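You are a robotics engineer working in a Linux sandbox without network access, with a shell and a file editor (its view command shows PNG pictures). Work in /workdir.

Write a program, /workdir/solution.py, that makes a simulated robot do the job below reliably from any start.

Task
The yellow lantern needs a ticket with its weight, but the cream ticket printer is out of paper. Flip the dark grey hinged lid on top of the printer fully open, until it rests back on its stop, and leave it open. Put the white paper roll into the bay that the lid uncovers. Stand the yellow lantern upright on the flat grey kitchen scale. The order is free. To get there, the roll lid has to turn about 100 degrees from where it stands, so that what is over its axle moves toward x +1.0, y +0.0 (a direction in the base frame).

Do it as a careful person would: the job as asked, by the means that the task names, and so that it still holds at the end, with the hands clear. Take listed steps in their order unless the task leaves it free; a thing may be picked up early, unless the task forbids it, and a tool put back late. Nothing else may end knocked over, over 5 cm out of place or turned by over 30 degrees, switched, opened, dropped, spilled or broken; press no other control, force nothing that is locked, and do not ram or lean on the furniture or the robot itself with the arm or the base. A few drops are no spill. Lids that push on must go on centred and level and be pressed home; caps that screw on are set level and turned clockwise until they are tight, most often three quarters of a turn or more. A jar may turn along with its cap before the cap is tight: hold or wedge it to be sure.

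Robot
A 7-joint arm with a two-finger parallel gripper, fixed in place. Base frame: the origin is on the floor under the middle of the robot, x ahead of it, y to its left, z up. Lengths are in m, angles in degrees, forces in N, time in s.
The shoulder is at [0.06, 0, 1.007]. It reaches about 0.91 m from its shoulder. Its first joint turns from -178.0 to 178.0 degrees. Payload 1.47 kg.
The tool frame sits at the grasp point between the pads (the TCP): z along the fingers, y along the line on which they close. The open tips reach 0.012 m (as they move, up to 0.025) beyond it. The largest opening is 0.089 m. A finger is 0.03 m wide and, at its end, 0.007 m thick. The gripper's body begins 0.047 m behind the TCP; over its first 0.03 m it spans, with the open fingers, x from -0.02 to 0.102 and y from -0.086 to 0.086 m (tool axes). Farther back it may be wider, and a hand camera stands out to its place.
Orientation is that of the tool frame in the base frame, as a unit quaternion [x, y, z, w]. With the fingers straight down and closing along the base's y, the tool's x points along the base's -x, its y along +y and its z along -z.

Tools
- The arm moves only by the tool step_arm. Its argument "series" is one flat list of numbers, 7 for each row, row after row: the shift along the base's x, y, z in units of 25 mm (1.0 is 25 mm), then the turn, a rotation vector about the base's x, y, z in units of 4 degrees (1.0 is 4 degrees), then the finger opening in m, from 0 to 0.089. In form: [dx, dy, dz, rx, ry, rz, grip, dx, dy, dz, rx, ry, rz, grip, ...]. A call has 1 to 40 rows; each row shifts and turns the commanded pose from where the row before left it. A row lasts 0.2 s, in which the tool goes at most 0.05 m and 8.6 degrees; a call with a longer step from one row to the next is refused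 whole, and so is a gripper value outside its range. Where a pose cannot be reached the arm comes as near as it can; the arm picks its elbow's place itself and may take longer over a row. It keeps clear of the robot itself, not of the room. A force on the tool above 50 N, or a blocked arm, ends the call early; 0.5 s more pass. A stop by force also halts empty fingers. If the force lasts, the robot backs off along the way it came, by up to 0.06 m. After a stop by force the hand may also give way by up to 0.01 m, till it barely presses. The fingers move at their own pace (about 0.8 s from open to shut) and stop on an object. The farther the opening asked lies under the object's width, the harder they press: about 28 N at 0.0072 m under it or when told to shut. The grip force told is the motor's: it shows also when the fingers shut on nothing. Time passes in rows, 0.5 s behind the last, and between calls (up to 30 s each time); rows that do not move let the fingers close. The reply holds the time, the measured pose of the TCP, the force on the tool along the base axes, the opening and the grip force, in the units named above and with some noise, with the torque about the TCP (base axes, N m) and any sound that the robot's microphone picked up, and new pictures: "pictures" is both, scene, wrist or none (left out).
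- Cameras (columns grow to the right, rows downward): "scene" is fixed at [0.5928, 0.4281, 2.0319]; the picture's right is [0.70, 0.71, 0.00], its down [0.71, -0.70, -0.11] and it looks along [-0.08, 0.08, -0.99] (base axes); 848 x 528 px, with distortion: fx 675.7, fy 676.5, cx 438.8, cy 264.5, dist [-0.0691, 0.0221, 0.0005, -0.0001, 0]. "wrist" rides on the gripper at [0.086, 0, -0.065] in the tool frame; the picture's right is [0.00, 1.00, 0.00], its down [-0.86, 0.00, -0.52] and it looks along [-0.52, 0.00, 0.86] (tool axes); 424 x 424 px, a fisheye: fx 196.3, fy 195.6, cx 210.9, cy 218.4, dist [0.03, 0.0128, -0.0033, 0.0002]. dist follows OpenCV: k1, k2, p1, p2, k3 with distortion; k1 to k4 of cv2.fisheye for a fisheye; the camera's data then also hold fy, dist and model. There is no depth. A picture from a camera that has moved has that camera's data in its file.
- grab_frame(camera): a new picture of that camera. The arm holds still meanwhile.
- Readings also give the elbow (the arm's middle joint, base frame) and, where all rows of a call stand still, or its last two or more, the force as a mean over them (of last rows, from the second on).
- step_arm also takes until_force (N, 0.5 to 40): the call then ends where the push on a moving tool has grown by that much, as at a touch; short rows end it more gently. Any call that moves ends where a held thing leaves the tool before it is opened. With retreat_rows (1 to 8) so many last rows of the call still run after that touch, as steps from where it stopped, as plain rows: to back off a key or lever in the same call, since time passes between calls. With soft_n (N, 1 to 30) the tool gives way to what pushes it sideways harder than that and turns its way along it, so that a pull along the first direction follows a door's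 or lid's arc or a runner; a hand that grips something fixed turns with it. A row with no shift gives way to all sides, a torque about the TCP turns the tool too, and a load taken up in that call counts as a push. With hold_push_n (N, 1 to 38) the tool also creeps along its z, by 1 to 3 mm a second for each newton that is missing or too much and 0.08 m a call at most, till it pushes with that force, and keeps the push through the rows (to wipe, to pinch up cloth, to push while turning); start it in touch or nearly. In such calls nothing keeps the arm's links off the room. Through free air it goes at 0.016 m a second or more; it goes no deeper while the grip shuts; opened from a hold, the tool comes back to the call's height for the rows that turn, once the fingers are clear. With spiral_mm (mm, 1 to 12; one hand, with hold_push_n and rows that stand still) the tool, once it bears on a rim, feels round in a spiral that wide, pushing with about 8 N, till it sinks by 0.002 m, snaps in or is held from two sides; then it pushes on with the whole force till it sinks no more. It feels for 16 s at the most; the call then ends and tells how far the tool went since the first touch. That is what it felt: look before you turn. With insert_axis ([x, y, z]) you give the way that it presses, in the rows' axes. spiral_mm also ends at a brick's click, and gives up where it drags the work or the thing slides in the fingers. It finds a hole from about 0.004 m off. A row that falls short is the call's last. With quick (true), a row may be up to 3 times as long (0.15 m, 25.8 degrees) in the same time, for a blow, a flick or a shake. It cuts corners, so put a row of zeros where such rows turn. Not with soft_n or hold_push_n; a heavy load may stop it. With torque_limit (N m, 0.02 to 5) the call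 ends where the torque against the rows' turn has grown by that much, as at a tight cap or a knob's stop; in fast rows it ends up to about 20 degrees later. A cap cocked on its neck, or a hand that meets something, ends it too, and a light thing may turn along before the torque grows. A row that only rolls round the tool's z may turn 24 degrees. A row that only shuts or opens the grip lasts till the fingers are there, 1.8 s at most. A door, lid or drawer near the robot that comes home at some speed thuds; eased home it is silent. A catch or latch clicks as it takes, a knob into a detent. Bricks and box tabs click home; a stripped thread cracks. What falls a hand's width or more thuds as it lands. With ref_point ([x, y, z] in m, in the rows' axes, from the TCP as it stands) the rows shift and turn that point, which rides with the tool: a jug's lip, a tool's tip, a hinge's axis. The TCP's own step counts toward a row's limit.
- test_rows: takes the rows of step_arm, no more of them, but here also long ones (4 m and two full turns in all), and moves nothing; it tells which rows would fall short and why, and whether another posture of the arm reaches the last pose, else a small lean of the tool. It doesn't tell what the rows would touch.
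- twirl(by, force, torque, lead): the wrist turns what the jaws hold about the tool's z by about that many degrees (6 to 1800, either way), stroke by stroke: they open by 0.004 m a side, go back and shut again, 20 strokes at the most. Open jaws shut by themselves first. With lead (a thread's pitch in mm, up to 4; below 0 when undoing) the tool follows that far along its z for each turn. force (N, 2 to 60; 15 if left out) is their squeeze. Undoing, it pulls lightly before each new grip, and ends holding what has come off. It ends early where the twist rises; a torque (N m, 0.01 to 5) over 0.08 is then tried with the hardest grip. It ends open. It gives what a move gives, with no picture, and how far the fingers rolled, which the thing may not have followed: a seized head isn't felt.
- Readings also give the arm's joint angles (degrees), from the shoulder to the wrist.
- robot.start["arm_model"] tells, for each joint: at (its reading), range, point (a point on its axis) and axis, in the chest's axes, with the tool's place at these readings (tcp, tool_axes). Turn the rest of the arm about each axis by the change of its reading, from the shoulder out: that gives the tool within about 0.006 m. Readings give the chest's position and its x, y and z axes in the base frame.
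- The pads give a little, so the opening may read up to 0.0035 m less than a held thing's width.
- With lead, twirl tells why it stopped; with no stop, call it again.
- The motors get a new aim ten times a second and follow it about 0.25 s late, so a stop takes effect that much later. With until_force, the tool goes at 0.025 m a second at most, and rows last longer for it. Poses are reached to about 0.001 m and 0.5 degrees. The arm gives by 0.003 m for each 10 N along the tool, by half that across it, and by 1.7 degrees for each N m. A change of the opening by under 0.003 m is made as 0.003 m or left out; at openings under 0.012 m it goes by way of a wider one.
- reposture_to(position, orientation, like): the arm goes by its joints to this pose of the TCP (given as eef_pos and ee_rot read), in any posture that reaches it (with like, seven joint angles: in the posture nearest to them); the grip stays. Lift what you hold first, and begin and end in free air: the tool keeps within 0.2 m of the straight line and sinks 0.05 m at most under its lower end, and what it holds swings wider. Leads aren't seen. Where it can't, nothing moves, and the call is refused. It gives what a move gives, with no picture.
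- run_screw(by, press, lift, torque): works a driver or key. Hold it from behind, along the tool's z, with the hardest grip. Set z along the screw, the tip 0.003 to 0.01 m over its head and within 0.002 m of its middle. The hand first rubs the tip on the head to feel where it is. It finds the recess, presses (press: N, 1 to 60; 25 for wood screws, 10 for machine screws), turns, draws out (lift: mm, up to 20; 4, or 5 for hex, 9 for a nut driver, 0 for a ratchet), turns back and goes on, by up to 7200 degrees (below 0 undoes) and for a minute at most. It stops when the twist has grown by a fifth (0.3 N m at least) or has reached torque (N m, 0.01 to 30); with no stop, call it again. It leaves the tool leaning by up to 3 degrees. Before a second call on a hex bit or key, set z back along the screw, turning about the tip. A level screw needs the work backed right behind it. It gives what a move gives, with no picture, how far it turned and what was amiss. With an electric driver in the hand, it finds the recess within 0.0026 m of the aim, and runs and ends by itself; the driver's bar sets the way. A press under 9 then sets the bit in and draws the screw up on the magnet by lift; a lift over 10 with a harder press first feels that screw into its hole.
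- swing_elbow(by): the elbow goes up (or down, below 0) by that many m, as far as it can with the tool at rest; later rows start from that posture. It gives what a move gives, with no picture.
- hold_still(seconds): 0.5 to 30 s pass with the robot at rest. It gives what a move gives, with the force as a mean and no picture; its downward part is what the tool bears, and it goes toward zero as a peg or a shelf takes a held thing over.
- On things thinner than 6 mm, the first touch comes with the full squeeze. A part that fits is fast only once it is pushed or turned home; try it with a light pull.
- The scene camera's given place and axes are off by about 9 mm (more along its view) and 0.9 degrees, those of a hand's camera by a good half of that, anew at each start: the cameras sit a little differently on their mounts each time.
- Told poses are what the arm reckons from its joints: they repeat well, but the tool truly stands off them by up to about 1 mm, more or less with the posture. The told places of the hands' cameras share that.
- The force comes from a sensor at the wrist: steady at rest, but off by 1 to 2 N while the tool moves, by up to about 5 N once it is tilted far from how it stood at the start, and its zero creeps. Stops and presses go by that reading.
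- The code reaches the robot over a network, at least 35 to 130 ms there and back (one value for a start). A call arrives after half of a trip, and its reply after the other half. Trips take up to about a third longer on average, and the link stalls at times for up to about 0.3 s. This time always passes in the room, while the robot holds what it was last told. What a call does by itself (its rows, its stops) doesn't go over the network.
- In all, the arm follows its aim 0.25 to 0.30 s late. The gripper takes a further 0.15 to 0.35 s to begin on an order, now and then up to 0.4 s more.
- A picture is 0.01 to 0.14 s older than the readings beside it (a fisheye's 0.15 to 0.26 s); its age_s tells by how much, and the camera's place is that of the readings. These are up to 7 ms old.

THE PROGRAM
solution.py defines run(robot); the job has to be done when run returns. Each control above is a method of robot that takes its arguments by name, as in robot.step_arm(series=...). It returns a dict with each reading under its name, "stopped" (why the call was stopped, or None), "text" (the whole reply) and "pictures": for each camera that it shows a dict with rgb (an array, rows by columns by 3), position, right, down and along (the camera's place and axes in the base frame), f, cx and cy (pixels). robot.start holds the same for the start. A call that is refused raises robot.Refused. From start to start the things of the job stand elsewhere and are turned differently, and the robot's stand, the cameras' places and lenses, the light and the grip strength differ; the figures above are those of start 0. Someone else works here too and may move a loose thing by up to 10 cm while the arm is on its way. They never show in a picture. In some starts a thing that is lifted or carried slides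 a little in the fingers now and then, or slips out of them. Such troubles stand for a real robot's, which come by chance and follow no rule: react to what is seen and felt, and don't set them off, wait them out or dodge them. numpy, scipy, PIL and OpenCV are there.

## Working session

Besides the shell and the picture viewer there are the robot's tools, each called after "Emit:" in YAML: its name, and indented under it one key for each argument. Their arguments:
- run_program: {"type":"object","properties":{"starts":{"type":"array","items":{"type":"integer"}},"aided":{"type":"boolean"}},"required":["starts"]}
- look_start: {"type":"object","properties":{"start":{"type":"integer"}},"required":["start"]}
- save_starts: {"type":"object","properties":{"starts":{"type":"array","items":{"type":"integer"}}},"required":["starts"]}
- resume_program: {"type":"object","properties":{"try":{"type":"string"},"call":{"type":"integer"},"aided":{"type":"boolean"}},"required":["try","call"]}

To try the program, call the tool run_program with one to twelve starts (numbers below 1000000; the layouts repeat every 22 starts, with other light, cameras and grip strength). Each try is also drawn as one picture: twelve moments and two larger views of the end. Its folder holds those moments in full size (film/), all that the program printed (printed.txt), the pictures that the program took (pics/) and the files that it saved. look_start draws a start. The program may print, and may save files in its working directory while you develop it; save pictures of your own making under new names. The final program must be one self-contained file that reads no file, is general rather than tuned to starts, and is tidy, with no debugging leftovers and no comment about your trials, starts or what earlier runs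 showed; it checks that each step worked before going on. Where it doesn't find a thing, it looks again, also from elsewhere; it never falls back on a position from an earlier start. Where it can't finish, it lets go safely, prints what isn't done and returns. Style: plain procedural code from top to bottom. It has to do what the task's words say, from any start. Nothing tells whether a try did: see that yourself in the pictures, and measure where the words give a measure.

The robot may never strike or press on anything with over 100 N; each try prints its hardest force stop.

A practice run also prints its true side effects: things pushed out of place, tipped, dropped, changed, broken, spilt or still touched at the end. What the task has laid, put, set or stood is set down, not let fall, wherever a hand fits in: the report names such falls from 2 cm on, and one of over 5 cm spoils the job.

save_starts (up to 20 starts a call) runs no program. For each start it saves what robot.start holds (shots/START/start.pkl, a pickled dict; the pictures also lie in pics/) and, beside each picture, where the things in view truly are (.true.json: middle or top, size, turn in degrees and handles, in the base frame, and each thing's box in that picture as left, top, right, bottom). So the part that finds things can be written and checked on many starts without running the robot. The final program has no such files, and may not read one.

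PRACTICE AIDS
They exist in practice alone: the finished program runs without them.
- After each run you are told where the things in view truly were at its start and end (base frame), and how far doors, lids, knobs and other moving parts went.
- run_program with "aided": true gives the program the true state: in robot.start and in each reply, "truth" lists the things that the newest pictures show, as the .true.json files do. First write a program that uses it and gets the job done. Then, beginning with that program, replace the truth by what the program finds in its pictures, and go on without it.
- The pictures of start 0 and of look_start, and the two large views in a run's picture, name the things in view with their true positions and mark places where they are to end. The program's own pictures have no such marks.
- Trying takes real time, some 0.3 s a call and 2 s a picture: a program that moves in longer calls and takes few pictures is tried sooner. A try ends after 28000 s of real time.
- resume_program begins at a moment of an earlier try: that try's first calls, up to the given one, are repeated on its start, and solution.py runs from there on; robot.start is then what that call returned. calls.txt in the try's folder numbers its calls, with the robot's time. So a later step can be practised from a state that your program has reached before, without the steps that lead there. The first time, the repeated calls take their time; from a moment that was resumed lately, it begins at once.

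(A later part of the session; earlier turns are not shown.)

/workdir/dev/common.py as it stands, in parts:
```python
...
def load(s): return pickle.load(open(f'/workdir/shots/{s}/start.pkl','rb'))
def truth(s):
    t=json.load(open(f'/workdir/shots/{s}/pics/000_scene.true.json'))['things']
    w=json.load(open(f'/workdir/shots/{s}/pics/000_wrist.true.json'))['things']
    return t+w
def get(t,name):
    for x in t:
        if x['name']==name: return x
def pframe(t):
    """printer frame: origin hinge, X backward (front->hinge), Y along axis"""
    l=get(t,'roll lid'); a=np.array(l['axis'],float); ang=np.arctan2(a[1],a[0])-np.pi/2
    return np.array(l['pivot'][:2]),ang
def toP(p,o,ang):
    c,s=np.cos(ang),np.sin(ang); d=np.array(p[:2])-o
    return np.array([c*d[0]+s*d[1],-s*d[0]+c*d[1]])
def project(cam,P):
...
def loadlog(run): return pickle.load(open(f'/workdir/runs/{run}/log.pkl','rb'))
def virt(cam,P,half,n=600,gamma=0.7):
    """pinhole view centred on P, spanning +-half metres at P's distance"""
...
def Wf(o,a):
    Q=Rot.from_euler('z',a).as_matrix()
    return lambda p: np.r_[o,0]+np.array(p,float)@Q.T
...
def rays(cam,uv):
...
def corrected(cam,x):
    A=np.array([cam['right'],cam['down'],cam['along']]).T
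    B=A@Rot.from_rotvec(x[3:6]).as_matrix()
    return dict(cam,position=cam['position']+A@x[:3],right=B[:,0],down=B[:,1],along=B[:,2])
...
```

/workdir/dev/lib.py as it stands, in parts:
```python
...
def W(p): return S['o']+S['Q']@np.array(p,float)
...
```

Emit:
run_program:
  starts: [0,1,9,3]
  aided: true

```text
start 0: the program ran to its end; ended at 45 s after 42 calls; force stops 0; side effects: none; picture: runs/006_start0/film.png
truly, at the start (base frame, m): roll lid middle [0.681, 0.441, 0.99], turned to -0.0 degrees (shut 0.0, open 100.0); ticket paper roll middle [0.308, 0.287, 0.93], turned 64.0 degrees; yellow tealight lantern middle [0.253, 0.567, 0.967], turned 79.0 degrees; kitchen scale pan top [0.468, 0.72, 0.918], turned -90.0 degrees; olive cockroach spray can middle [0.493, -0.048, 1.215], turned -108.0 degrees; clear key middle [0.569, 0.425, 0.992], slid to -0.0 (shut 0.0, open 0.003); olive cockroach spray can middle [0.553, -0.095, 1.215], turned -88.0 degrees; print key middle [0.569, 0.47, 0.992], slid to -0.0 (shut 0.0, open 0.003); olive cockroach spray can middle [0.67, 0.295, 1.017], turned -90.0 degrees
truly, at the end (base frame, m): roll lid middle [0.764, 0.442, 1.056], turned to 100.0 degrees (shut 0.0, open 100.0); ticket paper roll middle [0.308, 0.287, 0.93], turned 64.0 degrees; printer roll bay top [0.688, 0.445, 0.912], turned -90.0 degrees; yellow tealight lantern middle [0.253, 0.567, 0.967], turned 79.0 degrees; kitchen scale pan top [0.468, 0.72, 0.918], turned -90.0 degrees; print key middle [0.571, 0.469, 0.992], slid to -0.0 (shut 0.0, open 0.003); olive cockroach spray can middle [0.67, 0.295, 1.017], turned -90.0 degrees; price ticket printer middle [0.613, 0.499, 1.017], turned -90.0 degrees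; printer power switch middle [0.57, 0.584, 0.991], slid to 0.0 (shut 0.0, open 0.012); green twine spool middle [0.8, 0.295, 0.95], turned -90.0 degrees; price ticket printer cord middle [0.877, 0.537, 0.947]; solar wall light box middle [0.7, 0.715, 0.968], turned -86.0 degrees; price ticket printer plug middle [1.007, 0.52, 1.03], turned -90.0 degrees; solar string light box middle [0.86, 0.715, 0.962], turned -95.0 degrees; kitchen scale middle [0.45, 0.72, 0.909], turned -90.0 degrees; kitchen scale tare button middle [0.364, 0.665, 0.919], slid to -0.0 (shut 0.0, open 0.002)
truly, parts that move: roll lid turns from 0 (shut) to 100 (open) degrees: -0 at the start, -0 to 100 on the way, 100 at the end; clear key slides from 0 (shut) to 3 (open) mm: -0 at the start, -0 to -0 on the way, -0 at the end; print key slides from 0 (shut) to 3 (open) mm: -0 at the start, -0 to -0 on the way, -0 at the end; printer power switch slides from 0 (shut) to 12 (open) mm: 0 at the start, 0 to 0 on the way, 0 at the end; kitchen scale tare button slides from 0 (shut) to 2 (open) mm: -0 at the start, -0 to -0 on the way, -0 at the end
start t 0.0 P [-0.4508 -0.1987  1.2568] F [0. 0. 0.] w 0.0888 0.0 
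stage t 1.4 P [-0.4999 -0.0997  1.2699] F [-0.1  0.1 -0.3] w 0.0888 0.0 
repost t 4.6 P [-0.4201 -0.0498  1.2195] F [0.2 0.1 0.3] w 0.0888 0.1 
a t 7.1 P [-0.2201  0.0033  1.12  ] F [ 0.3  0.3 -0.2] w 0.058 0.0 
b t 8.9 P [-0.1311  0.0031  1.0269] F [0.  0.3 0.2] w 0.058 0.0 
touch t 11.0 P [-0.1319  0.004   1.0111] F [-0.5 -0.1  0.2] w 0.058 0.1 STOP
up t 11.8 P [-0.1304  0.0022  1.0148] F [ 0.  -0.1  0. ] w 0.058 0.1 
pinch t 13.2 P [-0.1313  0.0034  1.0151] F [-0.4  1.2  1.1] w 0.0449 23.8 
pinch t 14.0 P [-0.1313  0.0033  1.015 ] F [-0.2  3.1  1.1] w 0.0449 24.4 
arc5 t 15.6 P [-0.1289  0.0027  1.0269] F [ 0.4 -1.8  0.7] w 0.0449 24.6 
   lid 5.4 [0.001 0.    0.989]
arc15 t 17.4 P [-0.1247  0.0028  1.0442] F [ 0.9 -2.2 -2.3] w 0.0449 23.7 
   lid 13.9 [0.001 0.    0.989]
arc30 t 19.1 P [-0.1104  0.003   1.0765] F [-0.3 -4.1 -2.4] w 0.0449 23.9 
   lid 30.4 [0.001 0.    0.989]
arc45 t 20.8 P [-0.0893  0.0028  1.1019] F [-1.2 -4.3 -1.4] w 0.0449 24.2 
   lid 45.9 [0.001 0.    0.989]
arc52 t 22.5 P [-0.0765  0.0032  1.1123] F [-2.6 -5.1  0.9] w 0.0449 23.8 
   lid 53.6 [0.001 0.    0.989]
open t 24.6 P [-0.0764  0.0032  1.1124] F [ 0.   0.  -0.1] w 0.0556 0.1 
   lid 53.6 [0.001 0.    0.989]
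back t 26.1 P [-0.1448  0.0044  1.1499] F [0.  0.3 0.1] w 0.0556 0.1 
   lid 53.6 [0.001 0.    0.989]
shut t 30.5 P [-0.189  -0.0007  1.0821] F [0.2 0.1 0.4] w 0.0 23.1 
shut t 31.3 P [-0.1887 -0.0013  1.0822] F [ 0.2 -0.1  0.1] w 0.0 22.0 
   lid 53.6 [0.001 0.    0.989]
under t 32.6 P [-0.1106 -0.0013  1.0525] F [ 0.  -0.1  0.1] w 0.0 23.3 
   lid 53.6 [0.001 0.    0.989]
push55 t 34.5 P [-0.0906 -0.0013  1.0698] F [-0.3 -0.3 -0.6] w 0.0 22.6 
   lid 54.5 [0.001 0.    0.989]
push70 t 36.3 P [-0.0659 -0.0013  1.0842] F [-0.2  0.2 -0.2] w 0.0 21.9 
   lid 69.9 [0.001 0.    0.989]
push85 t 38.1 P [-0.0397 -0.0021  1.0902] F [-0.4 -0.1 -0.1] w 0.0 22.8 
   lid 84.5 [0.001 0.    0.989]
push95 t 39.8 P [-0.0211 -0.0011  1.0909] F [-0.3  0.2 -0.1] w 0.0 22.7 
   lid 94.8 [0.001 0.    0.989]
push100 t 41.5 P [-0.0131 -0.0012  1.0897] F [-0.4  0.   0. ] w 0.0 22.9 
   lid 99.2 [0.001 0.    0.989]
push104 t 43.1 P [-0.0102 -0.0009  1.0903] F [-0.5 -0.1  0. ] w 0.0 23.2 STOP
   lid 100.0 [0.002 0.001 0.989]
back t 44.6 P [-0.0816 -0.0147  1.1233] F [0.3 0.  0. ] w 0.0 22.8 
   lid 100.0 [0.002 0.001 0.989]

start 1: the program ran to its end; ended at 48 s after 42 calls; force stops 0; side effects: none; picture: runs/006_start1/film.png
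truly, at the start (base frame, m): roll lid middle [0.758, -0.134, 0.99], turned to -0.0 degrees (shut 0.0, open 100.0); ticket paper roll middle [0.503, -0.064, 0.93], turned -11.0 degrees; yellow tealight lantern middle [0.511, 0.311, 0.967], turned 121.0 degrees; kitchen scale pan top [0.805, 0.214, 0.918], turned -135.0 degrees; clear key middle [0.667, -0.066, 0.992], slid to -0.0 (shut 0.0, open 0.003); olive cockroach spray can middle [0.279, -0.347, 1.215], turned -153.0 degrees; print key middle [0.699, -0.034, 0.992], slid to -0.0 (shut 0.0, open 0.003)
truly, at the end (base frame, m): roll lid middle [0.821, -0.193, 1.056], turned to 100.0 degrees (shut 0.0, open 100.0); ticket paper roll middle [0.503, -0.064, 0.93], turned -11.0 degrees; yellow tealight lantern middle [0.511, 0.311, 0.967], turned 121.0 degrees; kitchen scale pan top [0.805, 0.214, 0.918], turned -135.0 degrees; olive cockroach spray can middle [0.647, -0.23, 1.017], turned -135.0 degrees; price ticket printer middle [0.754, -0.046, 1.017], turned -134.0 degrees; printer power switch middle [0.783, 0.045, 0.991], slid to 0.0 (shut 0.0, open 0.012); green twine spool middle [0.739, -0.322, 0.95], turned -135.0 degrees; price ticket printer cord middle [0.968, -0.206, 0.944]; solar wall light box middle [0.965, 0.046, 0.968], turned -131.0 degrees; price ticket printer plug middle [1.044, -0.309, 1.03], turned -135.0 degrees; solar string light box middle [1.078, -0.067, 0.962], turned -140.0 degrees; kitchen scale middle [0.792, 0.226, 0.909], turned -135.0 degrees; kitchen scale tare button middle [0.692, 0.248, 0.919], slid to -0.0 (shut 0.0, open 0.002)
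truly, parts that move: roll lid turns from 0 (shut) to 100 (open) degrees: -0 at the start, -0 to 100 on the way, 100 at the end; clear key slides from 0 (shut) to 3 (open) mm: -0 at the start, -0 to -0 on the way, -0 at the end; print key slides from 0 (shut) to 3 (open) mm: -0 at the start, -0 to -0 on the way, -0 at the end; printer power switch slides from 0 (shut) to 12 (open) mm: 0 at the start, 0 to 0 on the way, 0 at the end; kitchen scale tare button slides from 0 (shut) to 2 (open) mm: -0 at the start, -0 to -0 on the way, -0 at the end; top ticket cabinet drawer slides from 0 (shut) to 475 (open) mm: 0 at the start, 0 to 0 on the way, 0 at the end
start t 0.0 P [-0.4607 -0.1351  1.2619] F [0. 0. 0.] w 0.0889 0.0 
stage t 1.1 P [-0.5003 -0.0998  1.2703] F [ 0.1 -0.2  0.1] w 0.0889 0.1 
repost t 4.8 P [-0.4199 -0.0495  1.2198] F [-1.2 -0.6  1.4] w 0.0889 0.0 
a t 7.2 P [-0.2203  0.0037  1.1206] F [ 0.6 -0.3  2.2] w 0.058 0.1 
b t 9.1 P [-0.1312  0.003   1.0254] F [ 1.1 -0.4  1.8] w 0.058 0.1 
touch t 11.3 P [-0.1316  0.0036  1.0124] F [ 0.3 -0.7  2.8] w 0.058 0.0 STOP
up t 12.2 P [-0.1317  0.0036  1.0155] F [ 1.  -0.4  1.6] w 0.058 0.0 
pinch t 13.7 P [-0.1317  0.0028  1.0153] F [-0.7 -1.8  2.6] w 0.0446 24.5 
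pinch t 14.5 P [-0.1317  0.0028  1.0152] F [ 0.9 -0.2  2. ] w 0.0446 24.3 
arc5 t 16.2 P [-0.1288  0.0024  1.03  ] F [ 0.8 -3.7  2.1] w 0.0446 24.4 
   lid 6.9 [0.001 0.    0.989]
arc15 t 18.0 P [-0.1257  0.0023  1.0426] F [ 1.1 -2.8  0.3] w 0.0446 23.5 
   lid 12.9 [0.001 0.    0.989]
arc30 t 19.9 P [-0.1102  0.0025  1.0772] F [ 0.4 -4.4 -0.1] w 0.0446 23.6 
   lid 30.6 [0.001 0.    0.989]
arc45 t 21.7 P [-0.0897  0.0033  1.1012] F [-0.5 -3.7  0.8] w 0.0446 24.6 
   lid 45.0 [0.002 0.001 0.989]
arc52 t 23.5 P [-0.0775  0.0038  1.1109] F [-1.3 -3.1  1.7] w 0.0446 24.0 
   lid 51.9 [0.004 0.002 0.989]
open t 25.7 P [-0.0766  0.0037  1.1097] F [-0.8  0.8  3.5] w 0.0562 1.1 
   lid 52.2 [0.004 0.002 0.989]
back t 27.9 P [-0.1445  0.0039  1.1494] F [ 0.8 -0.3  2. ] w 0.0554 0.0 
   lid 52.1 [0.004 0.002 0.989]
shut t 32.6 P [-0.1894 -0.0016  1.0824] F [-0.8 -0.6  3.2] w 0.0 22.2 
shut t 33.4 P [-0.1884 -0.0018  1.0822] F [-0.8 -0.8  3.2] w 0.0 22.2 
   lid 52.1 [0.004 0.002 0.989]
under t 34.9 P [-0.1103 -0.0014  1.0526] F [-1.1 -0.5  3.6] w 0.0 22.7 
   lid 52.1 [0.004 0.002 0.989]
push55 t 36.8 P [-0.0901 -0.0016  1.0694] F [-1.8 -0.4  3. ] w 0.0 21.9 
   lid 52.9 [0.004 0.002 0.989]
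push70 t 38.7 P [-0.0663 -0.0015  1.0849] F [-1.2 -0.9  3.3] w 0.0 22.7 
   lid 68.3 [0.004 0.002 0.989]
push85 t 40.6 P [-0.0405 -0.0013  1.09  ] F [-1.7 -0.6  3.3] w 0.0 22.2 
   lid 82.6 [0.004 0.002 0.989]
push95 t 42.4 P [-0.0209 -0.0021  1.0911] F [-1.6 -0.3  3.3] w 0.0 21.8 
   lid 93.3 [0.004 0.002 0.989]
push100 t 44.2 P [-0.0124 -0.0008  1.0894] F [-1.1 -0.8  3.5] w 0.0 21.9 
   lid 98.3 [0.004 0.002 0.989]
push104 t 46.0 P [-0.0066 -0.0007  1.0897] F [-4.7 -0.9  4.7] w 0.0 22.2 
   lid 100.0 [0.006 0.003 0.989]
back t 47.5 P [-0.0763 -0.0146  1.12  ] F [-0.8 -1.2  3. ] w 0.0 22.1 
   lid 100.0 [0.006 0.003 0.989]

start 9: the program ran to its end; ended at 47 s after 42 calls; force stops 0; side effects: none; picture: runs/006_start9/film.png
truly, at the start (base frame, m): roll lid middle [0.491, -0.631, 0.99], turned to -0.0 degrees (shut 0.0, open 100.0); ticket paper roll middle [0.324, -0.358, 0.93], turned 93.0 degrees; yellow tealight lantern middle [0.478, -0.247, 0.967], turned 109.0 degrees; kitchen scale pan top [0.77, -0.418, 0.918], turned 180.0 degrees
truly, at the end (base frame, m): roll lid middle [0.492, -0.714, 1.056], turned to 100.0 degrees (shut 0.0, open 100.0); yellow tealight lantern middle [0.478, -0.247, 0.967], turned 109.0 degrees; kitchen scale pan top [0.77, -0.418, 0.918], turned 180.0 degrees; olive cockroach spray can middle [0.345, -0.62, 1.017], turned 180.0 degrees; price ticket printer middle [0.549, -0.563, 1.017], turned -180.0 degrees; printer power switch middle [0.634, -0.52, 0.991], slid to 0.0 (shut 0.0, open 0.012); green twine spool middle [0.345, -0.75, 0.95], turned 180.0 degrees; price ticket printer cord middle [0.587, -0.828, 0.947]; solar wall light box middle [0.765, -0.65, 0.968], turned -176.0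 degrees; price ticket printer plug middle [0.57, -0.957, 1.03], turned 180.0 degrees; solar string light box middle [0.765, -0.81, 0.962], turned 175.0 degrees; kitchen scale middle [0.77, -0.4, 0.909], turned 180.0 degrees; kitchen scale tare button middle [0.715, -0.314, 0.919], slid to -0.0 (shut 0.0, open 0.002)
truly, parts that move: roll lid turns from 0 (shut) to 100 (open) degrees: -0 at the start, -0 to 100 on the way, 100 at the end; clear key slides from 0 (shut) to 3 (open) mm: -0 at the start, -0 to -0 on the way, -0 at the end; print key slides from 0 (shut) to 3 (open) mm: -0 at the start, -0 to -0 on the way, -0 at the end; printer power switch slides from 0 (shut) to 12 (open) mm: 0 at the start, 0 to 0 on the way, 0 at the end; kitchen scale tare button slides from 0 (shut) to 2 (open) mm: -0 at the start, -0 to -0 on the way, -0 at the end
start t 0.0 P [-0.5712 -0.1262  1.2591] F [0. 0. 0.] w 0.0888 0.1 
stage t 1.2 P [-0.4998 -0.1001  1.2707] F [-0.2 -0.2 -0.1] w 0.0888 0.1 
repost t 4.9 P [-0.4196 -0.05    1.2194] F [ 0.1 -0.   0.5] w 0.0888 0.0 
a t 7.3 P [-0.2208  0.0039  1.12  ] F [-0.4  1.3  0.6] w 0.0581 0.2 
b t 9.1 P [-0.1314  0.0028  1.0269] F [-0.4  1.   0.7] w 0.0581 0.0 
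touch t 11.6 P [-0.1319  0.004   1.0115] F [-1.1  1.3  1.4] w 0.0581 0.2 STOP
up t 12.4 P [-0.1315  0.0036  1.0147] F [-0.4  0.9  0.9] w 0.0581 0.0 
pinch t 13.8 P [-0.1308  0.0038  1.0151] F [1.1 1.6 1.5] w 0.0451 19.9 
pinch t 14.6 P [-0.1307  0.0037  1.0151] F [2.5 3.9 0.5] w 0.0451 20.0 
arc5 t 17.1 P [-0.1303  0.0033  1.0247] F [0.6 3.2 1.5] w 0.0449 19.6 
   lid 4.5 [0.    0.    0.989]
arc15 t 18.9 P [-0.1252  0.0035  1.0455] F [-3.7  1.9  0.1] w 0.0449 20.3 
   lid 14.5 [0.    0.    0.989]
arc30 t 20.7 P [-0.1101  0.0037  1.0784] F [-3.9  1.8  1.3] w 0.0449 20.5 
   lid 31.4 [0.    0.    0.989]
arc45 t 22.5 P [-0.0885  0.0034  1.103 ] F [-5.1  1.5  4.1] w 0.0449 20.2 
   lid 46.6 [ 0.001 -0.     0.989]
arc52 t 24.3 P [-0.0764  0.0032  1.1126] F [-6.5  1.1  6.2] w 0.0449 20.2 
   lid 53.7 [ 0.001 -0.     0.989]
open t 26.6 P [-0.076   0.0042  1.1131] F [-0.8  0.5  1. ] w 0.0557 0.1 
   lid 53.7 [ 0.001 -0.     0.989]
back t 28.1 P [-0.1417  0.0038  1.1485] F [-0.6  0.9  1.4] w 0.0557 0.1 
   lid 53.7 [ 0.001 -0.     0.989]
shut t 32.4 P [-0.1884 -0.0024  1.0822] F [0.  1.6 1.1] w 0.0 18.5 
shut t 33.3 P [-0.1887 -0.0022  1.0818] F [-0.7  1.6  1.1] w 0.0 19.0 
   lid 53.7 [ 0.001 -0.     0.989]
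under t 34.6 P [-0.1099 -0.0009  1.0522] F [-0.6  1.6  1.3] w 0.0 18.0 
   lid 53.7 [ 0.001 -0.     0.989]
push55 t 36.5 P [-0.0911 -0.002   1.0705] F [-1.2  1.4  0.5] w 0.0 18.8 
   lid 54.8 [ 0.001 -0.     0.989]
push70 t 38.4 P [-0.0657 -0.0015  1.0843] F [-1.2  1.8  0.8] w 0.0 18.2 
   lid 70.3 [ 0.001 -0.     0.989]
push85 t 40.2 P [-0.0398 -0.0018  1.0904] F [-0.7  1.4  1.1] w 0.0 18.7 
   lid 84.9 [ 0.001 -0.     0.989]
push95 t 42.0 P [-0.0216 -0.0009  1.0912] F [-0.8  1.7  1.2] w 0.0 18.8 
   lid 94.9 [ 0.001 -0.     0.989]
push100 t 43.7 P [-0.0119 -0.0015  1.0901] F [-0.9  1.5  1.2] w 0.0 18.5 
   lid 100.0 [ 0.001 -0.     0.989]
push104 t 45.3 P [-0.0108 -0.0015  1.0884] F [-0.4  1.6  1.1] w 0.0 18.9 STOP
   lid 100.0 [0.002 0.001 0.989]
back t 46.6 P [-0.082  -0.0147  1.1217] F [-0.6  1.6  0.8] w 0.0 18.6 
   lid 100.0 [0.002 0.001 0.989]

start 3: the program ran to its end; ended at 49 s after 42 calls; force stops 0; side effects: none; picture: runs/006_start3/film.png
truly, at the start (base frame, m): roll lid middle [0.793, -0.169, 0.99], turned to -0.0 degrees (shut 0.0, open 100.0); ticket paper roll middle [0.527, 0.039, 0.93], turned -14.0 degrees; yellow tealight lantern middle [0.417, 0.127, 0.967], turned -4.0 degrees; kitchen scale pan top [0.84, 0.178, 0.918], turned -135.0 degrees; olive cockroach spray can middle [0.315, -0.382, 1.215], turned -153.0 degrees; solar wall light box middle [0.255, -0.388, 1.523], turned -135.0 degrees; olive cockroach spray can middle [0.324, -0.458, 1.215], turned -133.0 degrees; solar wall light box middle [0.294, -0.426, 1.523], turned -136.0 degrees; solar wall light box middle [0.394, -0.377, 1.523], turned -135.0 degrees; olive cockroach spray can middle [0.333, -0.526, 1.215], turned -148.0 degrees; olive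 cockroach spray can middle [0.281, -0.542, 1.215], turned -148.0 degrees; olive cockroach spray can middle [0.196, -0.555, 1.215], turned -101.0 degrees; solar wall light box middle [0.434, -0.413, 1.523], turned -134.0 degrees; olive cockroach spray can middle [0.144, -0.566, 1.215], turned -171.0 degrees; olive cockroach spray can middle [0.244, -0.581, 1.215], turned -118.0 degrees; olive cockroach spray can middle [0.47, -0.478, 1.215], turned -151.0 degrees
truly, at the end (base frame, m): roll lid middle [0.855, -0.228, 1.056], turned to 100.0 degrees (shut 0.0, open 100.0); ticket paper roll middle [0.527, 0.039, 0.93], turned -14.0 degrees; yellow tealight lantern middle [0.417, 0.127, 0.967], turned -4.0 degrees; kitchen scale pan top [0.84, 0.178, 0.918], turned -135.0 degrees; print key middle [0.737, -0.072, 0.992], slid to -0.0 (shut 0.0, open 0.003); olive cockroach spray can middle [0.682, -0.265, 1.017], turned -135.0 degrees; price ticket printer middle [0.789, -0.081, 1.017], turned -135.0 degrees; printer power switch middle [0.818, 0.01, 0.991], slid to 0.0 (shut 0.0, open 0.012); green twine spool middle [0.774, -0.357, 0.95], turned -135.0 degrees; price ticket printer cord middle [1.002, -0.241, 0.945]; solar wall light box middle [1.001, 0.011, 0.968], turned -131.0 degrees; price ticket printer plug middle [1.08, -0.344, 1.03], turned -135.0 degrees; solar string light box middle [1.114, -0.102, 0.962], turned -140.0 degrees; kitchen scale middle [0.827, 0.191, 0.909], turned -135.0 degrees; kitchen scale tare button middle [0.728, 0.213, 0.919], slid to -0.0 (shut 0.0, open 0.002); olive cockroach spray can middle [0.47, -0.478, 1.215], turned -151.0 degrees
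truly, parts that move: roll lid turns from 0 (shut) to 100 (open) degrees: -0 at the start, -0 to 100 on the way, 100 at the end; clear key slides from 0 (shut) to 3 (open) mm: -0 at the start, -0 to -0 on the way, -0 at the end; print key slides from 0 (shut) to 3 (open) mm: -0 at the start, -0 to -0 on the way, -0 at the end; printer power switch slides from 0 (shut) to 12 (open) mm: -0 at the start, -0 to -0 on the way, 0 at the end; kitchen scale tare button slides from 0 (shut) to 2 (open) mm: -0 at the start, -0 to -0 on the way, -0 at the end; top ticket cabinet drawer slides from 0 (shut) to 475 (open) mm: 0 at the start, 0 to 0 on the way, 0 at the end
start t 0.0 P [-0.4275 -0.4493  1.3176] F [0. 0. 0.] w 0.0887 0.0 
stage t 3.0 P [-0.4997 -0.1002  1.3173] F [ 0.6 -0.3 -0.3] w 0.0887 0.0 
repost t 7.3 P [-0.4197 -0.0501  1.2197] F [0.3 0.1 0.5] w 0.0887 0.0 
a t 9.8 P [-0.2205  0.0037  1.1193] F [-0.6  0.3  0.9] w 0.058 0.0 
b t 11.6 P [-0.131   0.0038  1.0275] F [-0.7  0.1  0.8] w 0.058 0.1 
touch t 14.1 P [-0.1313  0.004   1.0105] F [-0.9  0.1  1.8] w 0.058 0.3 STOP
up t 14.9 P [-0.1313  0.0037  1.0136] F [-0.4  0.3  1.2] w 0.058 0.1 
pinch t 16.4 P [-0.1307  0.0023  1.0137] F [-0.1 -1.8  1.9] w 0.0447 24.1 
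pinch t 17.2 P [-0.1307  0.0025  1.0137] F [ 0.  -1.8  1.7] w 0.0447 24.1 
arc5 t 18.9 P [-0.1287  0.003   1.0284] F [ 0.6 -2.2  0.4] w 0.0447 24.0 
   lid 7.1 [0.002 0.001 0.989]
arc15 t 20.7 P [-0.1259  0.003   1.0404] F [-0.9 -1.3 -1.4] w 0.0447 24.3 
   lid 12.6 [0.002 0.001 0.989]
arc30 t 22.5 P [-0.1095  0.003   1.0768] F [-3.  -0.4  0.9] w 0.0447 23.7 
   lid 31.3 [0.002 0.001 0.989]
arc45 t 24.5 P [-0.0887  0.003   1.1   ] F [-3.8  0.3  2.1] w 0.0447 23.7 
   lid 45.5 [0.003 0.001 0.989]
arc52 t 26.3 P [-0.0759  0.0029  1.1098] F [-4.4  0.1  3.9] w 0.0447 24.1 
   lid 52.7 [0.004 0.001 0.989]
open t 27.7 P [-0.0742  0.0007  1.1085] F [-2.2 -1.5  3.7] w 0.056 1.0 
   lid 52.8 [0.004 0.001 0.989]
back t 29.2 P [-0.1428  0.0017  1.1483] F [-0.8  0.3  1.4] w 0.0555 0.1 
   lid 52.0 [0.004 0.001 0.989]
shut t 33.6 P [-0.188  -0.0011  1.0813] F [-0.8  0.6  2.3] w 0.0 22.5 
shut t 34.5 P [-0.1882 -0.001   1.081 ] F [-1.1  0.5  2. ] w 0.0 22.8 
   lid 52.0 [0.004 0.001 0.989]
under t 35.9 P [-0.1107 -0.0015  1.0513] F [-0.9  0.5  1.9] w 0.0 22.8 
   lid 52.0 [0.004 0.001 0.989]
push55 t 37.8 P [-0.0902 -0.0014  1.0718] F [-1.6  0.1  1.7] w 0.0 22.6 
   lid 53.9 [0.004 0.001 0.989]
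push70 t 39.7 P [-0.0658 -0.0023  1.0834] F [-1.2  0.5  2.1] w 0.0 22.6 
   lid 68.3 [0.004 0.001 0.989]
push85 t 41.6 P [-0.0403 -0.0007  1.0904] F [-1.5  0.5  1.9] w 0.0 23.0 
   lid 82.4 [0.004 0.001 0.989]
push95 t 43.5 P [-0.0217 -0.0016  1.0905] F [-1.5  0.8  2.1] w 0.0 22.4 
   lid 92.5 [0.004 0.001 0.989]
push100 t 45.3 P [-0.0121 -0.0021  1.0899] F [-1.1  0.4  2.1] w 0.0 23.1 
   lid 97.7 [0.004 0.001 0.989]
push104 t 47.1 P [-0.0067 -0.0005  1.0898] F [-4.2  0.2  2.9] w 0.0 22.2 
   lid 100.0 [0.004 0.001 0.989]
back t 48.6 P [-0.0769 -0.0133  1.1226] F [-0.9  0.5  1.9] w 0.0 22.6 
   lid 100.0 [0.004 0.001 0.989]
```

```bash
cd /workdir/dev
cat >> common.py <<'E'
def ortho(cam,W,z,x0,x1,y0,y1,res):
    X,Y=np.meshgrid(np.arange(x1,x0,-res),np.arange(y1,y0,-res),indexing='ij')
    uv=project(cam,W(np.c_[X.ravel(),Y.ravel(),np.full(X.size,z)])).reshape(*X.shape,2).astype(np.float32)
    return cv2.remap(np.ascontiguousarray(cam['rgb'][:,:,::-1]),uv[...,0],uv[...,1],cv2.INTER_LINEAR)
def grid(im,x1,y1,res,step=0.1):
    for x in np.arange(np.floor(x1/step)*step,x1-im.shape[0]*res,-step):
        r=int(round((x1-x)/res));cv2.line(im,(0,r),(im.shape[1],r),(255,0,0),1);cv2.putText(im,'%.2f'%x,(0,r-2),0,0.35,(0,0,255),1)
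    for y in np.arange(np.floor(y1/step)*step,y1-im.shape[1]*res,-step):
        r=int(round((y1-y)/res));cv2.line(im,(r,0),(r,im.shape[0]),(255,0,0),1);cv2.putText(im,'%.2f'%y,(r+1,10),0,0.35,(0,0,255),1)
    return im
E
python3 - <<'E'
from common import *
L=loadlog('004_start12');o,a=pframe(truth(12));W=Wf(o,a)
ims=[]
for s,z in ((3,0.9),(3,1.098),(3,1.455),(15,0.9),(15,1.098),(15,1.455)):
    c=load(s)['pictures']['scene'];o,a=pframe(truth(s))
    ims.append(grid(ortho(c,Wf(o,a),z,-0.8,0.35,-0.7,0.5,0.0025),0.35,0.5,0.0025))
cv2.imwrite('a.png',np.vstack([np.hstack(ims[:3]),np.hstack(ims[3:])]))
# mean gripper picture in nominal camera
ref=load(0)['pictures']['wrist'];acc=[]
U,V=np.meshgrid(np.arange(20,404,0.25),np.arange(235,395,0.25))
d=rays(dict(ref,right=[1,0,0],down=[0,1,0],along=[0,0,1],f=196,fy=196,cx=212,cy=212),np.c_[U.ravel(),V.ravel()])
for s in range(40):
    c=load(s)['pictures']['wrist']
    uv=project(dict(c,position=np.zeros(3),right=[1,0,0],down=[0,1,0],along=[0,0,1]),d).reshape(*U.shape,2).astype(np.float32)
    acc.append(cv2.remap(np.ascontiguousarray(c['rgb'][:,:,::-1]),uv[...,0],uv[...,1],cv2.INTER_CUBIC))
    R=Rot.from_quat(load(s)['ee_rot']).as_matrix()
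    if s<6: print(R.T@(c['position']-load(s)['eef_pos']),(R.T@c['along']).round(3),c['f'],c['cx'],c['cy'],c['dist'])
g=lambda x:(255*(x/255.)**0.6).astype(np.uint8)
cv2.imwrite('b.png',np.vstack([g(np.median(acc,0)),g(acc[12])]))
E
```

```text
[ 0.0866  0.0009 -0.0643] [-0.518 -0.002  0.856] 196.3 210.9 218.4 [ 0.03    0.0128 -0.0033  0.0002]
[ 0.08667103  0.00092897 -0.06457174] [-0.517 -0.001  0.856] 196.3 210.9 218.4 [ 0.03    0.0128 -0.0033  0.0002]
[ 0.0866021  0.000898  -0.0644021] [-0.516  0.001  0.857] 196.3 210.9 218.4 [ 0.03    0.0128 -0.0033  0.0002]
[ 0.0865  0.001  -0.0644] [-0.516  0.001  0.856] 196.3 210.9 218.4 [ 0.03    0.0128 -0.0033  0.0002]
[ 0.0863  0.0011 -0.0643] [-0.517  0.     0.856] 196.3 210.9 218.4 [ 0.03    0.0128 -0.0033  0.0002]
[ 0.0865  0.0008 -0.0642] [-0.518  0.001  0.855] 196.3 210.9 218.4 [ 0.03    0.0128 -0.0033  0.0002]
```

View /workdir/dev/a.png

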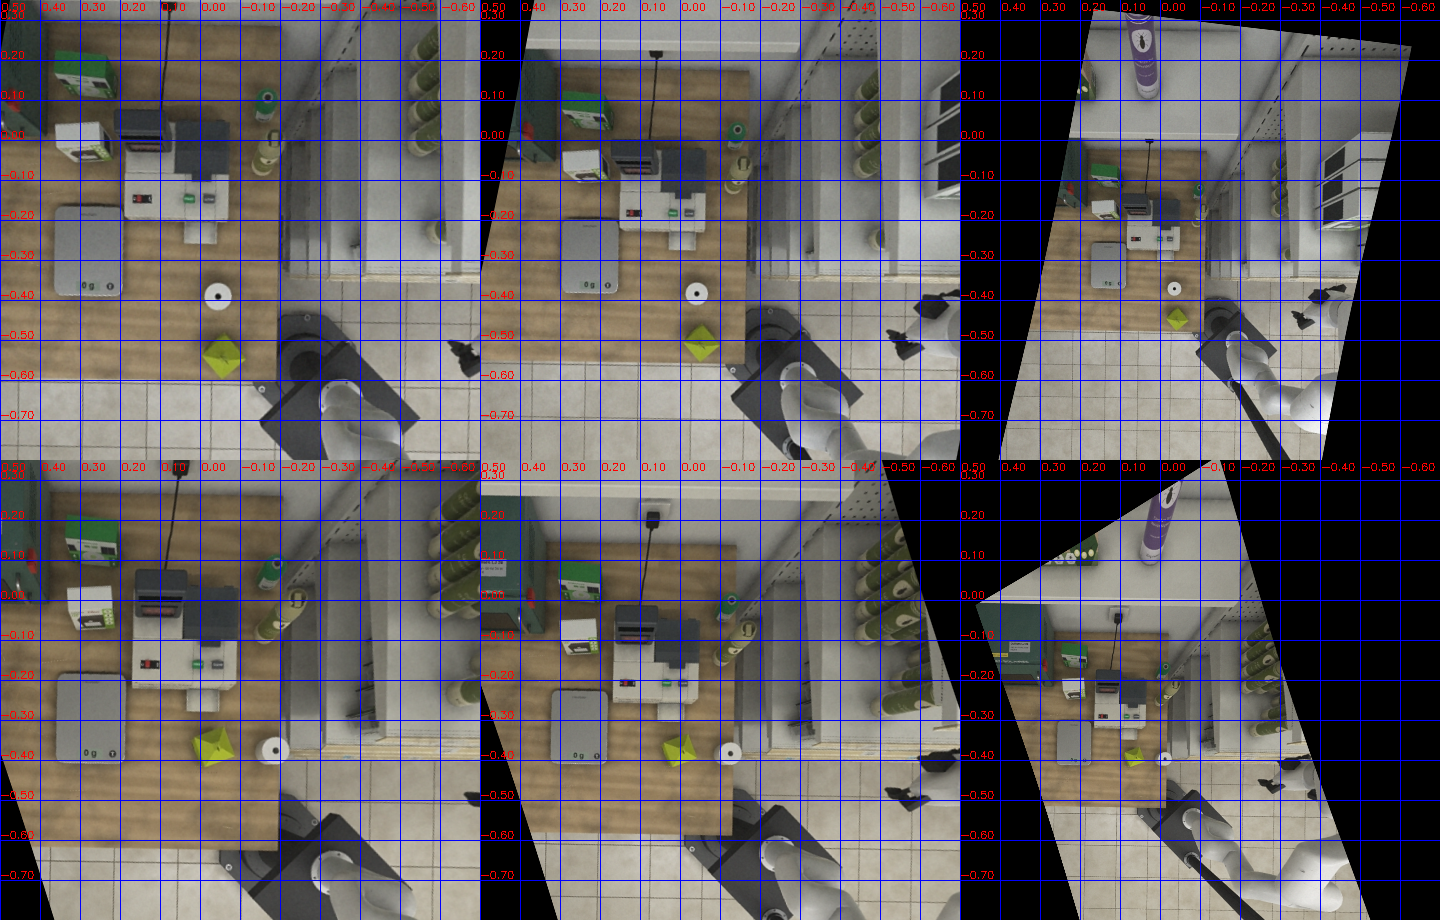

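View /workdir/dev/b.png

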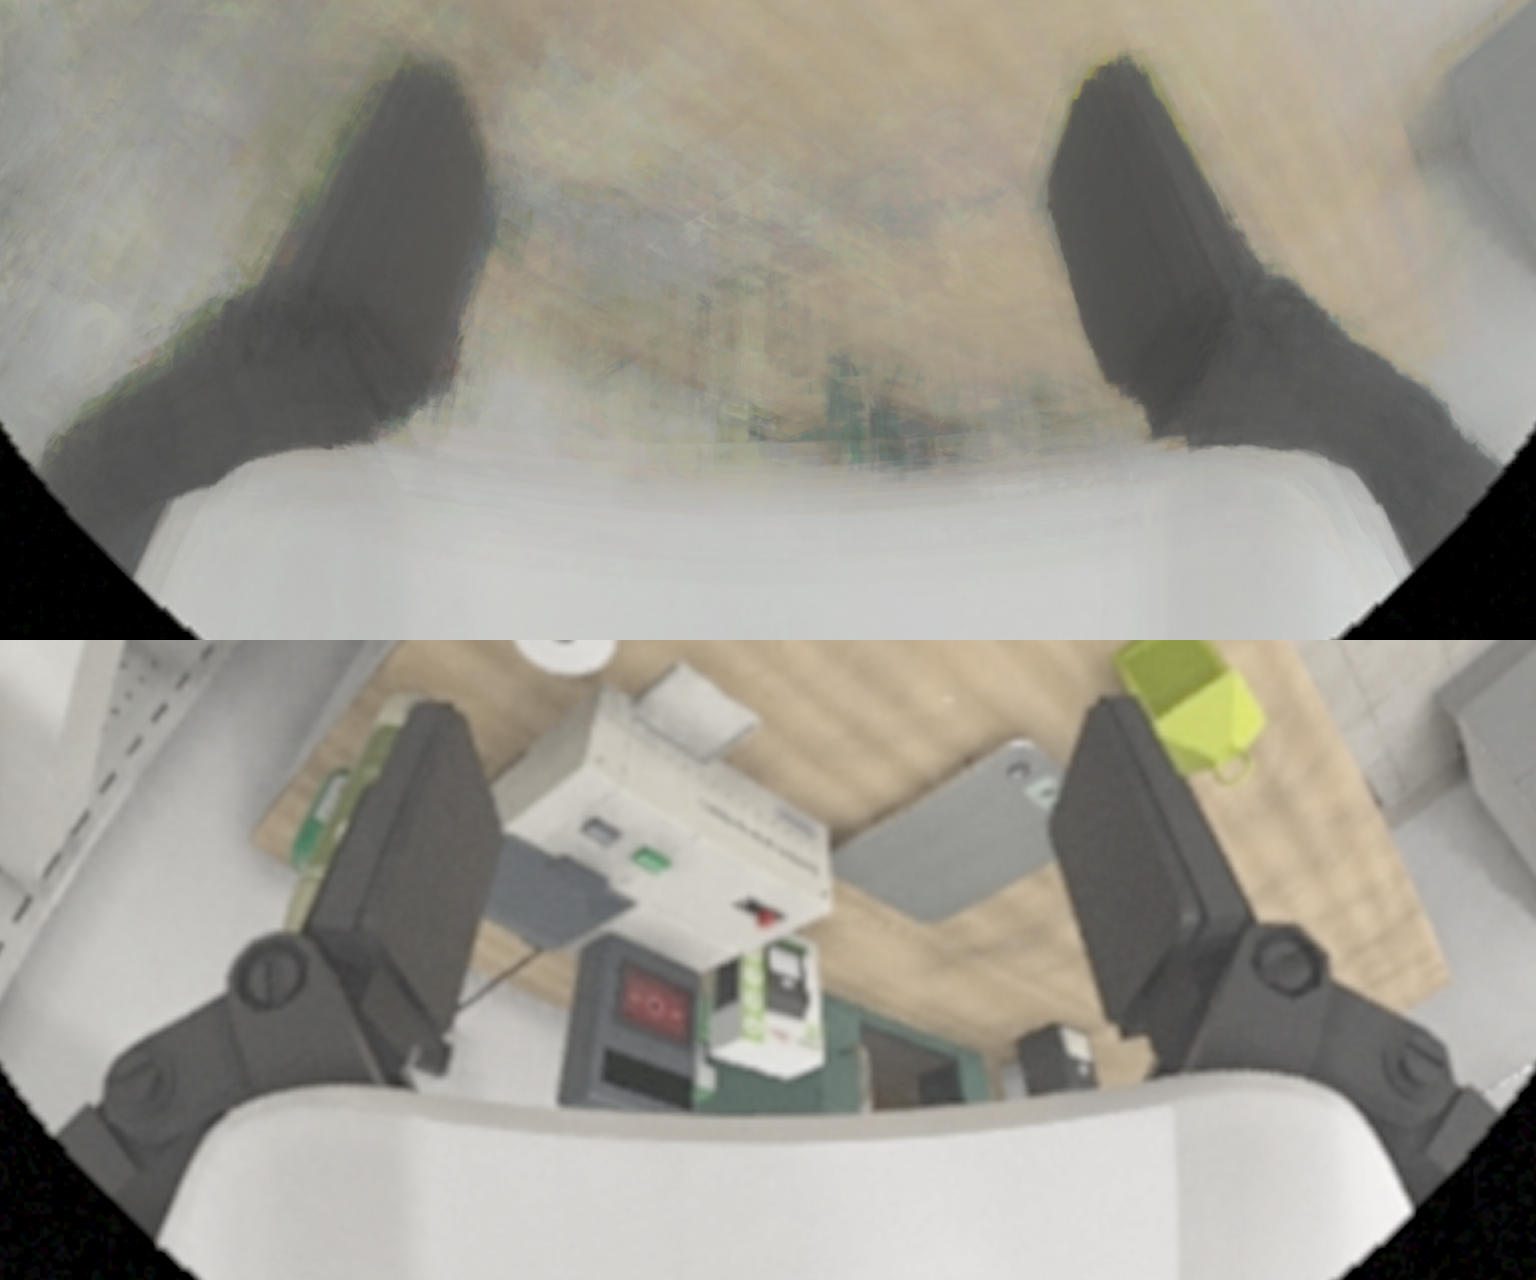

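```bash
cd /workdir/dev && python3 - <<'E'
from common import *
np.set_printoptions(precision=4,suppress=True,linewidth=200)
L=loadlog('004_start12');o,a=pframe(truth(12));W=Wf(o,a);x=np.load('x004.npy')
C=np.array([0.718,0.347,0.967])
obs={15:dict(eFL=(185,363),eFR=(443,320),eBL=(140,193),eBR=(357,162),tFL=(263,185),tFR=(325,177),ring=(290,93),bFL=(198,513),bFR=(398,468)),
16:dict(eFL=(191,325),eFR=(447,292),eBL=(143,203),ring=(287,64),bFL=(197,532),bFR=(408,494),tFL=(258,160),tFR=(321,154))}
def f(p):
    cx,cy,yaw,eh,ez,bh,th,tz,rz,z0=p;out=[]
    for i,d in obs.items():
        V=virt(L[i],C,0.085,560)[1]
        for k,uv in d.items():
            u=project(L[i],L[i]['position']+rays(V,uv)[0])[0]
            if k=='ring': q=[0,0,rz]
            else:
                h,z={'e':(eh,ez),'t':(th,tz),'b':(bh,0)}[k[0]];q=[-h if k[1]=='F' else h,h if k[2]=='L' else -h,z]
            out+=list(project(corrected(L[i],x),Rot.from_euler('z',yaw).apply(q)+[cx,cy,z0])[0]-u)
    return out+[(eh-0.037)*2000,(rz-0.134)*1000,(z0-.9)*200]
r=least_squares(f,[.718,.347,np.radians(42),.037,.08,.033,.007,.11,.134,.9]);print(r.x,np.degrees(r.x[2]),np.abs(r.fun).max())
ims=[grid(ortho(corrected(L[5],x),W,0.987,-0.24,0.02,-0.08,0.2,0.0004),0.02,0.2,0.0004,0.02),grid(ortho(corrected(L[14],x),W,0.918,-0.42,-0.16,0.14,0.42,0.0004),-0.16,0.42,0.0004,0.02)]
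cv2.imwrite('a.png',np.hstack([im[:650,:700] for im in ims]))
E
```

```text
[0.7192 0.3464 0.7335 0.0366 0.0778 0.0346 0.0086 0.1101 0.1334 0.898 ] 42.024821159445864 1.4771243711158775
```

View /workdir/dev/a.png

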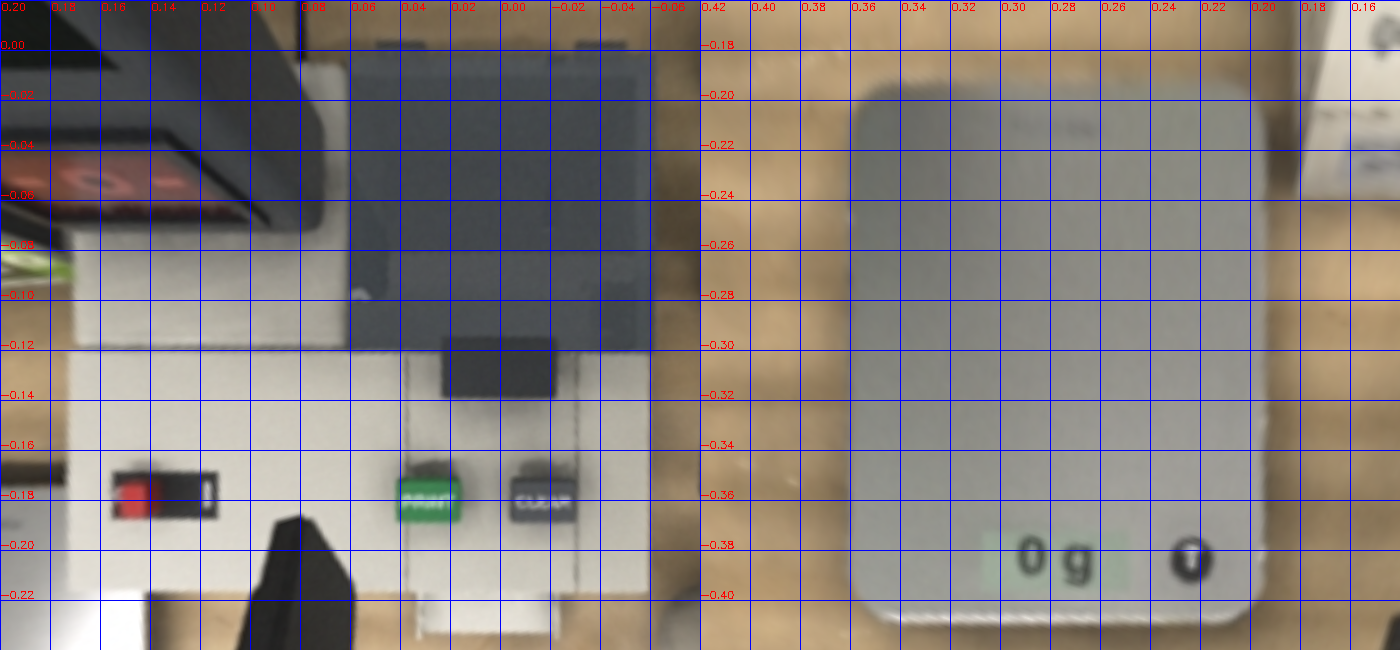

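```bash
cd /workdir/dev && python3 - <<'E'
from common import *
np.set_printoptions(precision=2,suppress=True,linewidth=200)
rows=[]
for s in range(40):
    d=load(s);t=truth(s);o,a=pframe(t);W=Wf(o,a)
    for name in('scene','wrist'):
        c=d['pictures'][name]
        l=toP(get(t,'yellow tealight lantern')['centre'],o,a)
        im=ortho(c,W,0.98,l[0]-.06,l[0]+.06,l[1]-.06,l[1]+.06,0.002)[:,:,::-1].astype(float).reshape(-1,3)+1
        ch=lambda im:np.c_[(im[:,0]-im[:,2])/im.sum(1),(2*im[:,1]-im[:,0]-im[:,2])/im.sum(1),im.mean(1)]
        q=ch(im);m=(q[:,1]>0.2)&(q[:,2]>30)
        w=ch(ortho(c,W,0.9,-.55,-.3,-.15,.2,0.004)[:,:,::-1].astype(float).reshape(-1,3)+1)
        k=ch(ortho(c,W,0.987,-.2,-.13,.05,.11,0.004)[:,:,::-1].astype(float).reshape(-1,3)+1)
        if m.sum()>400: rows.append(np.r_[s,name=='wrist',np.percentile(q[m],10,0),np.percentile(q[m],90,0),np.median(w,0),np.median(k,0)])
rows=np.array(rows)
for k in (0,1):
    r=rows[rows[:,1]==k];print(len(r),'lantern p10 rb,g,l | p90 | wood | deck');print(r[:,2:].min(0));print(np.median(r[:,2:],0));print(r[:,2:].max(0))
ims=[load(s)['pictures']['wrist']['rgb'][::2,::2,::-1] for s in range(32)]
cv2.imwrite('a.png',np.vstack([np.hstack(ims[i:i+8]) for i in range(0,32,8)]))
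E
```

```text
40 lantern p10 rb,g,l | p90 | wood | deck
[  0.17   0.23  56.33   0.24   0.32 104.67   0.07   0.01  93.33  -0.02   0.   123.33]
[  0.22   0.26  76.78   0.27   0.36 134.83   0.12   0.03 120.     0.02   0.02 160.83]
[  0.25   0.29 105.     0.3    0.39 174.33   0.16   0.05 152.     0.05   0.04 192.67]
38 lantern p10 rb,g,l | p90 | wood | deck
[  0.16   0.23  59.33   0.24   0.32 118.67   0.1    0.02  98.33  -0.01   0.    38.67]
[  0.22   0.26  76.67   0.27   0.36 139.33   0.13   0.03 116.83   0.02   0.02 156.  ]
[  0.26   0.28  97.     0.32   0.38 177.67   0.17   0.05 143.33   0.06   0.03 206.33]
```

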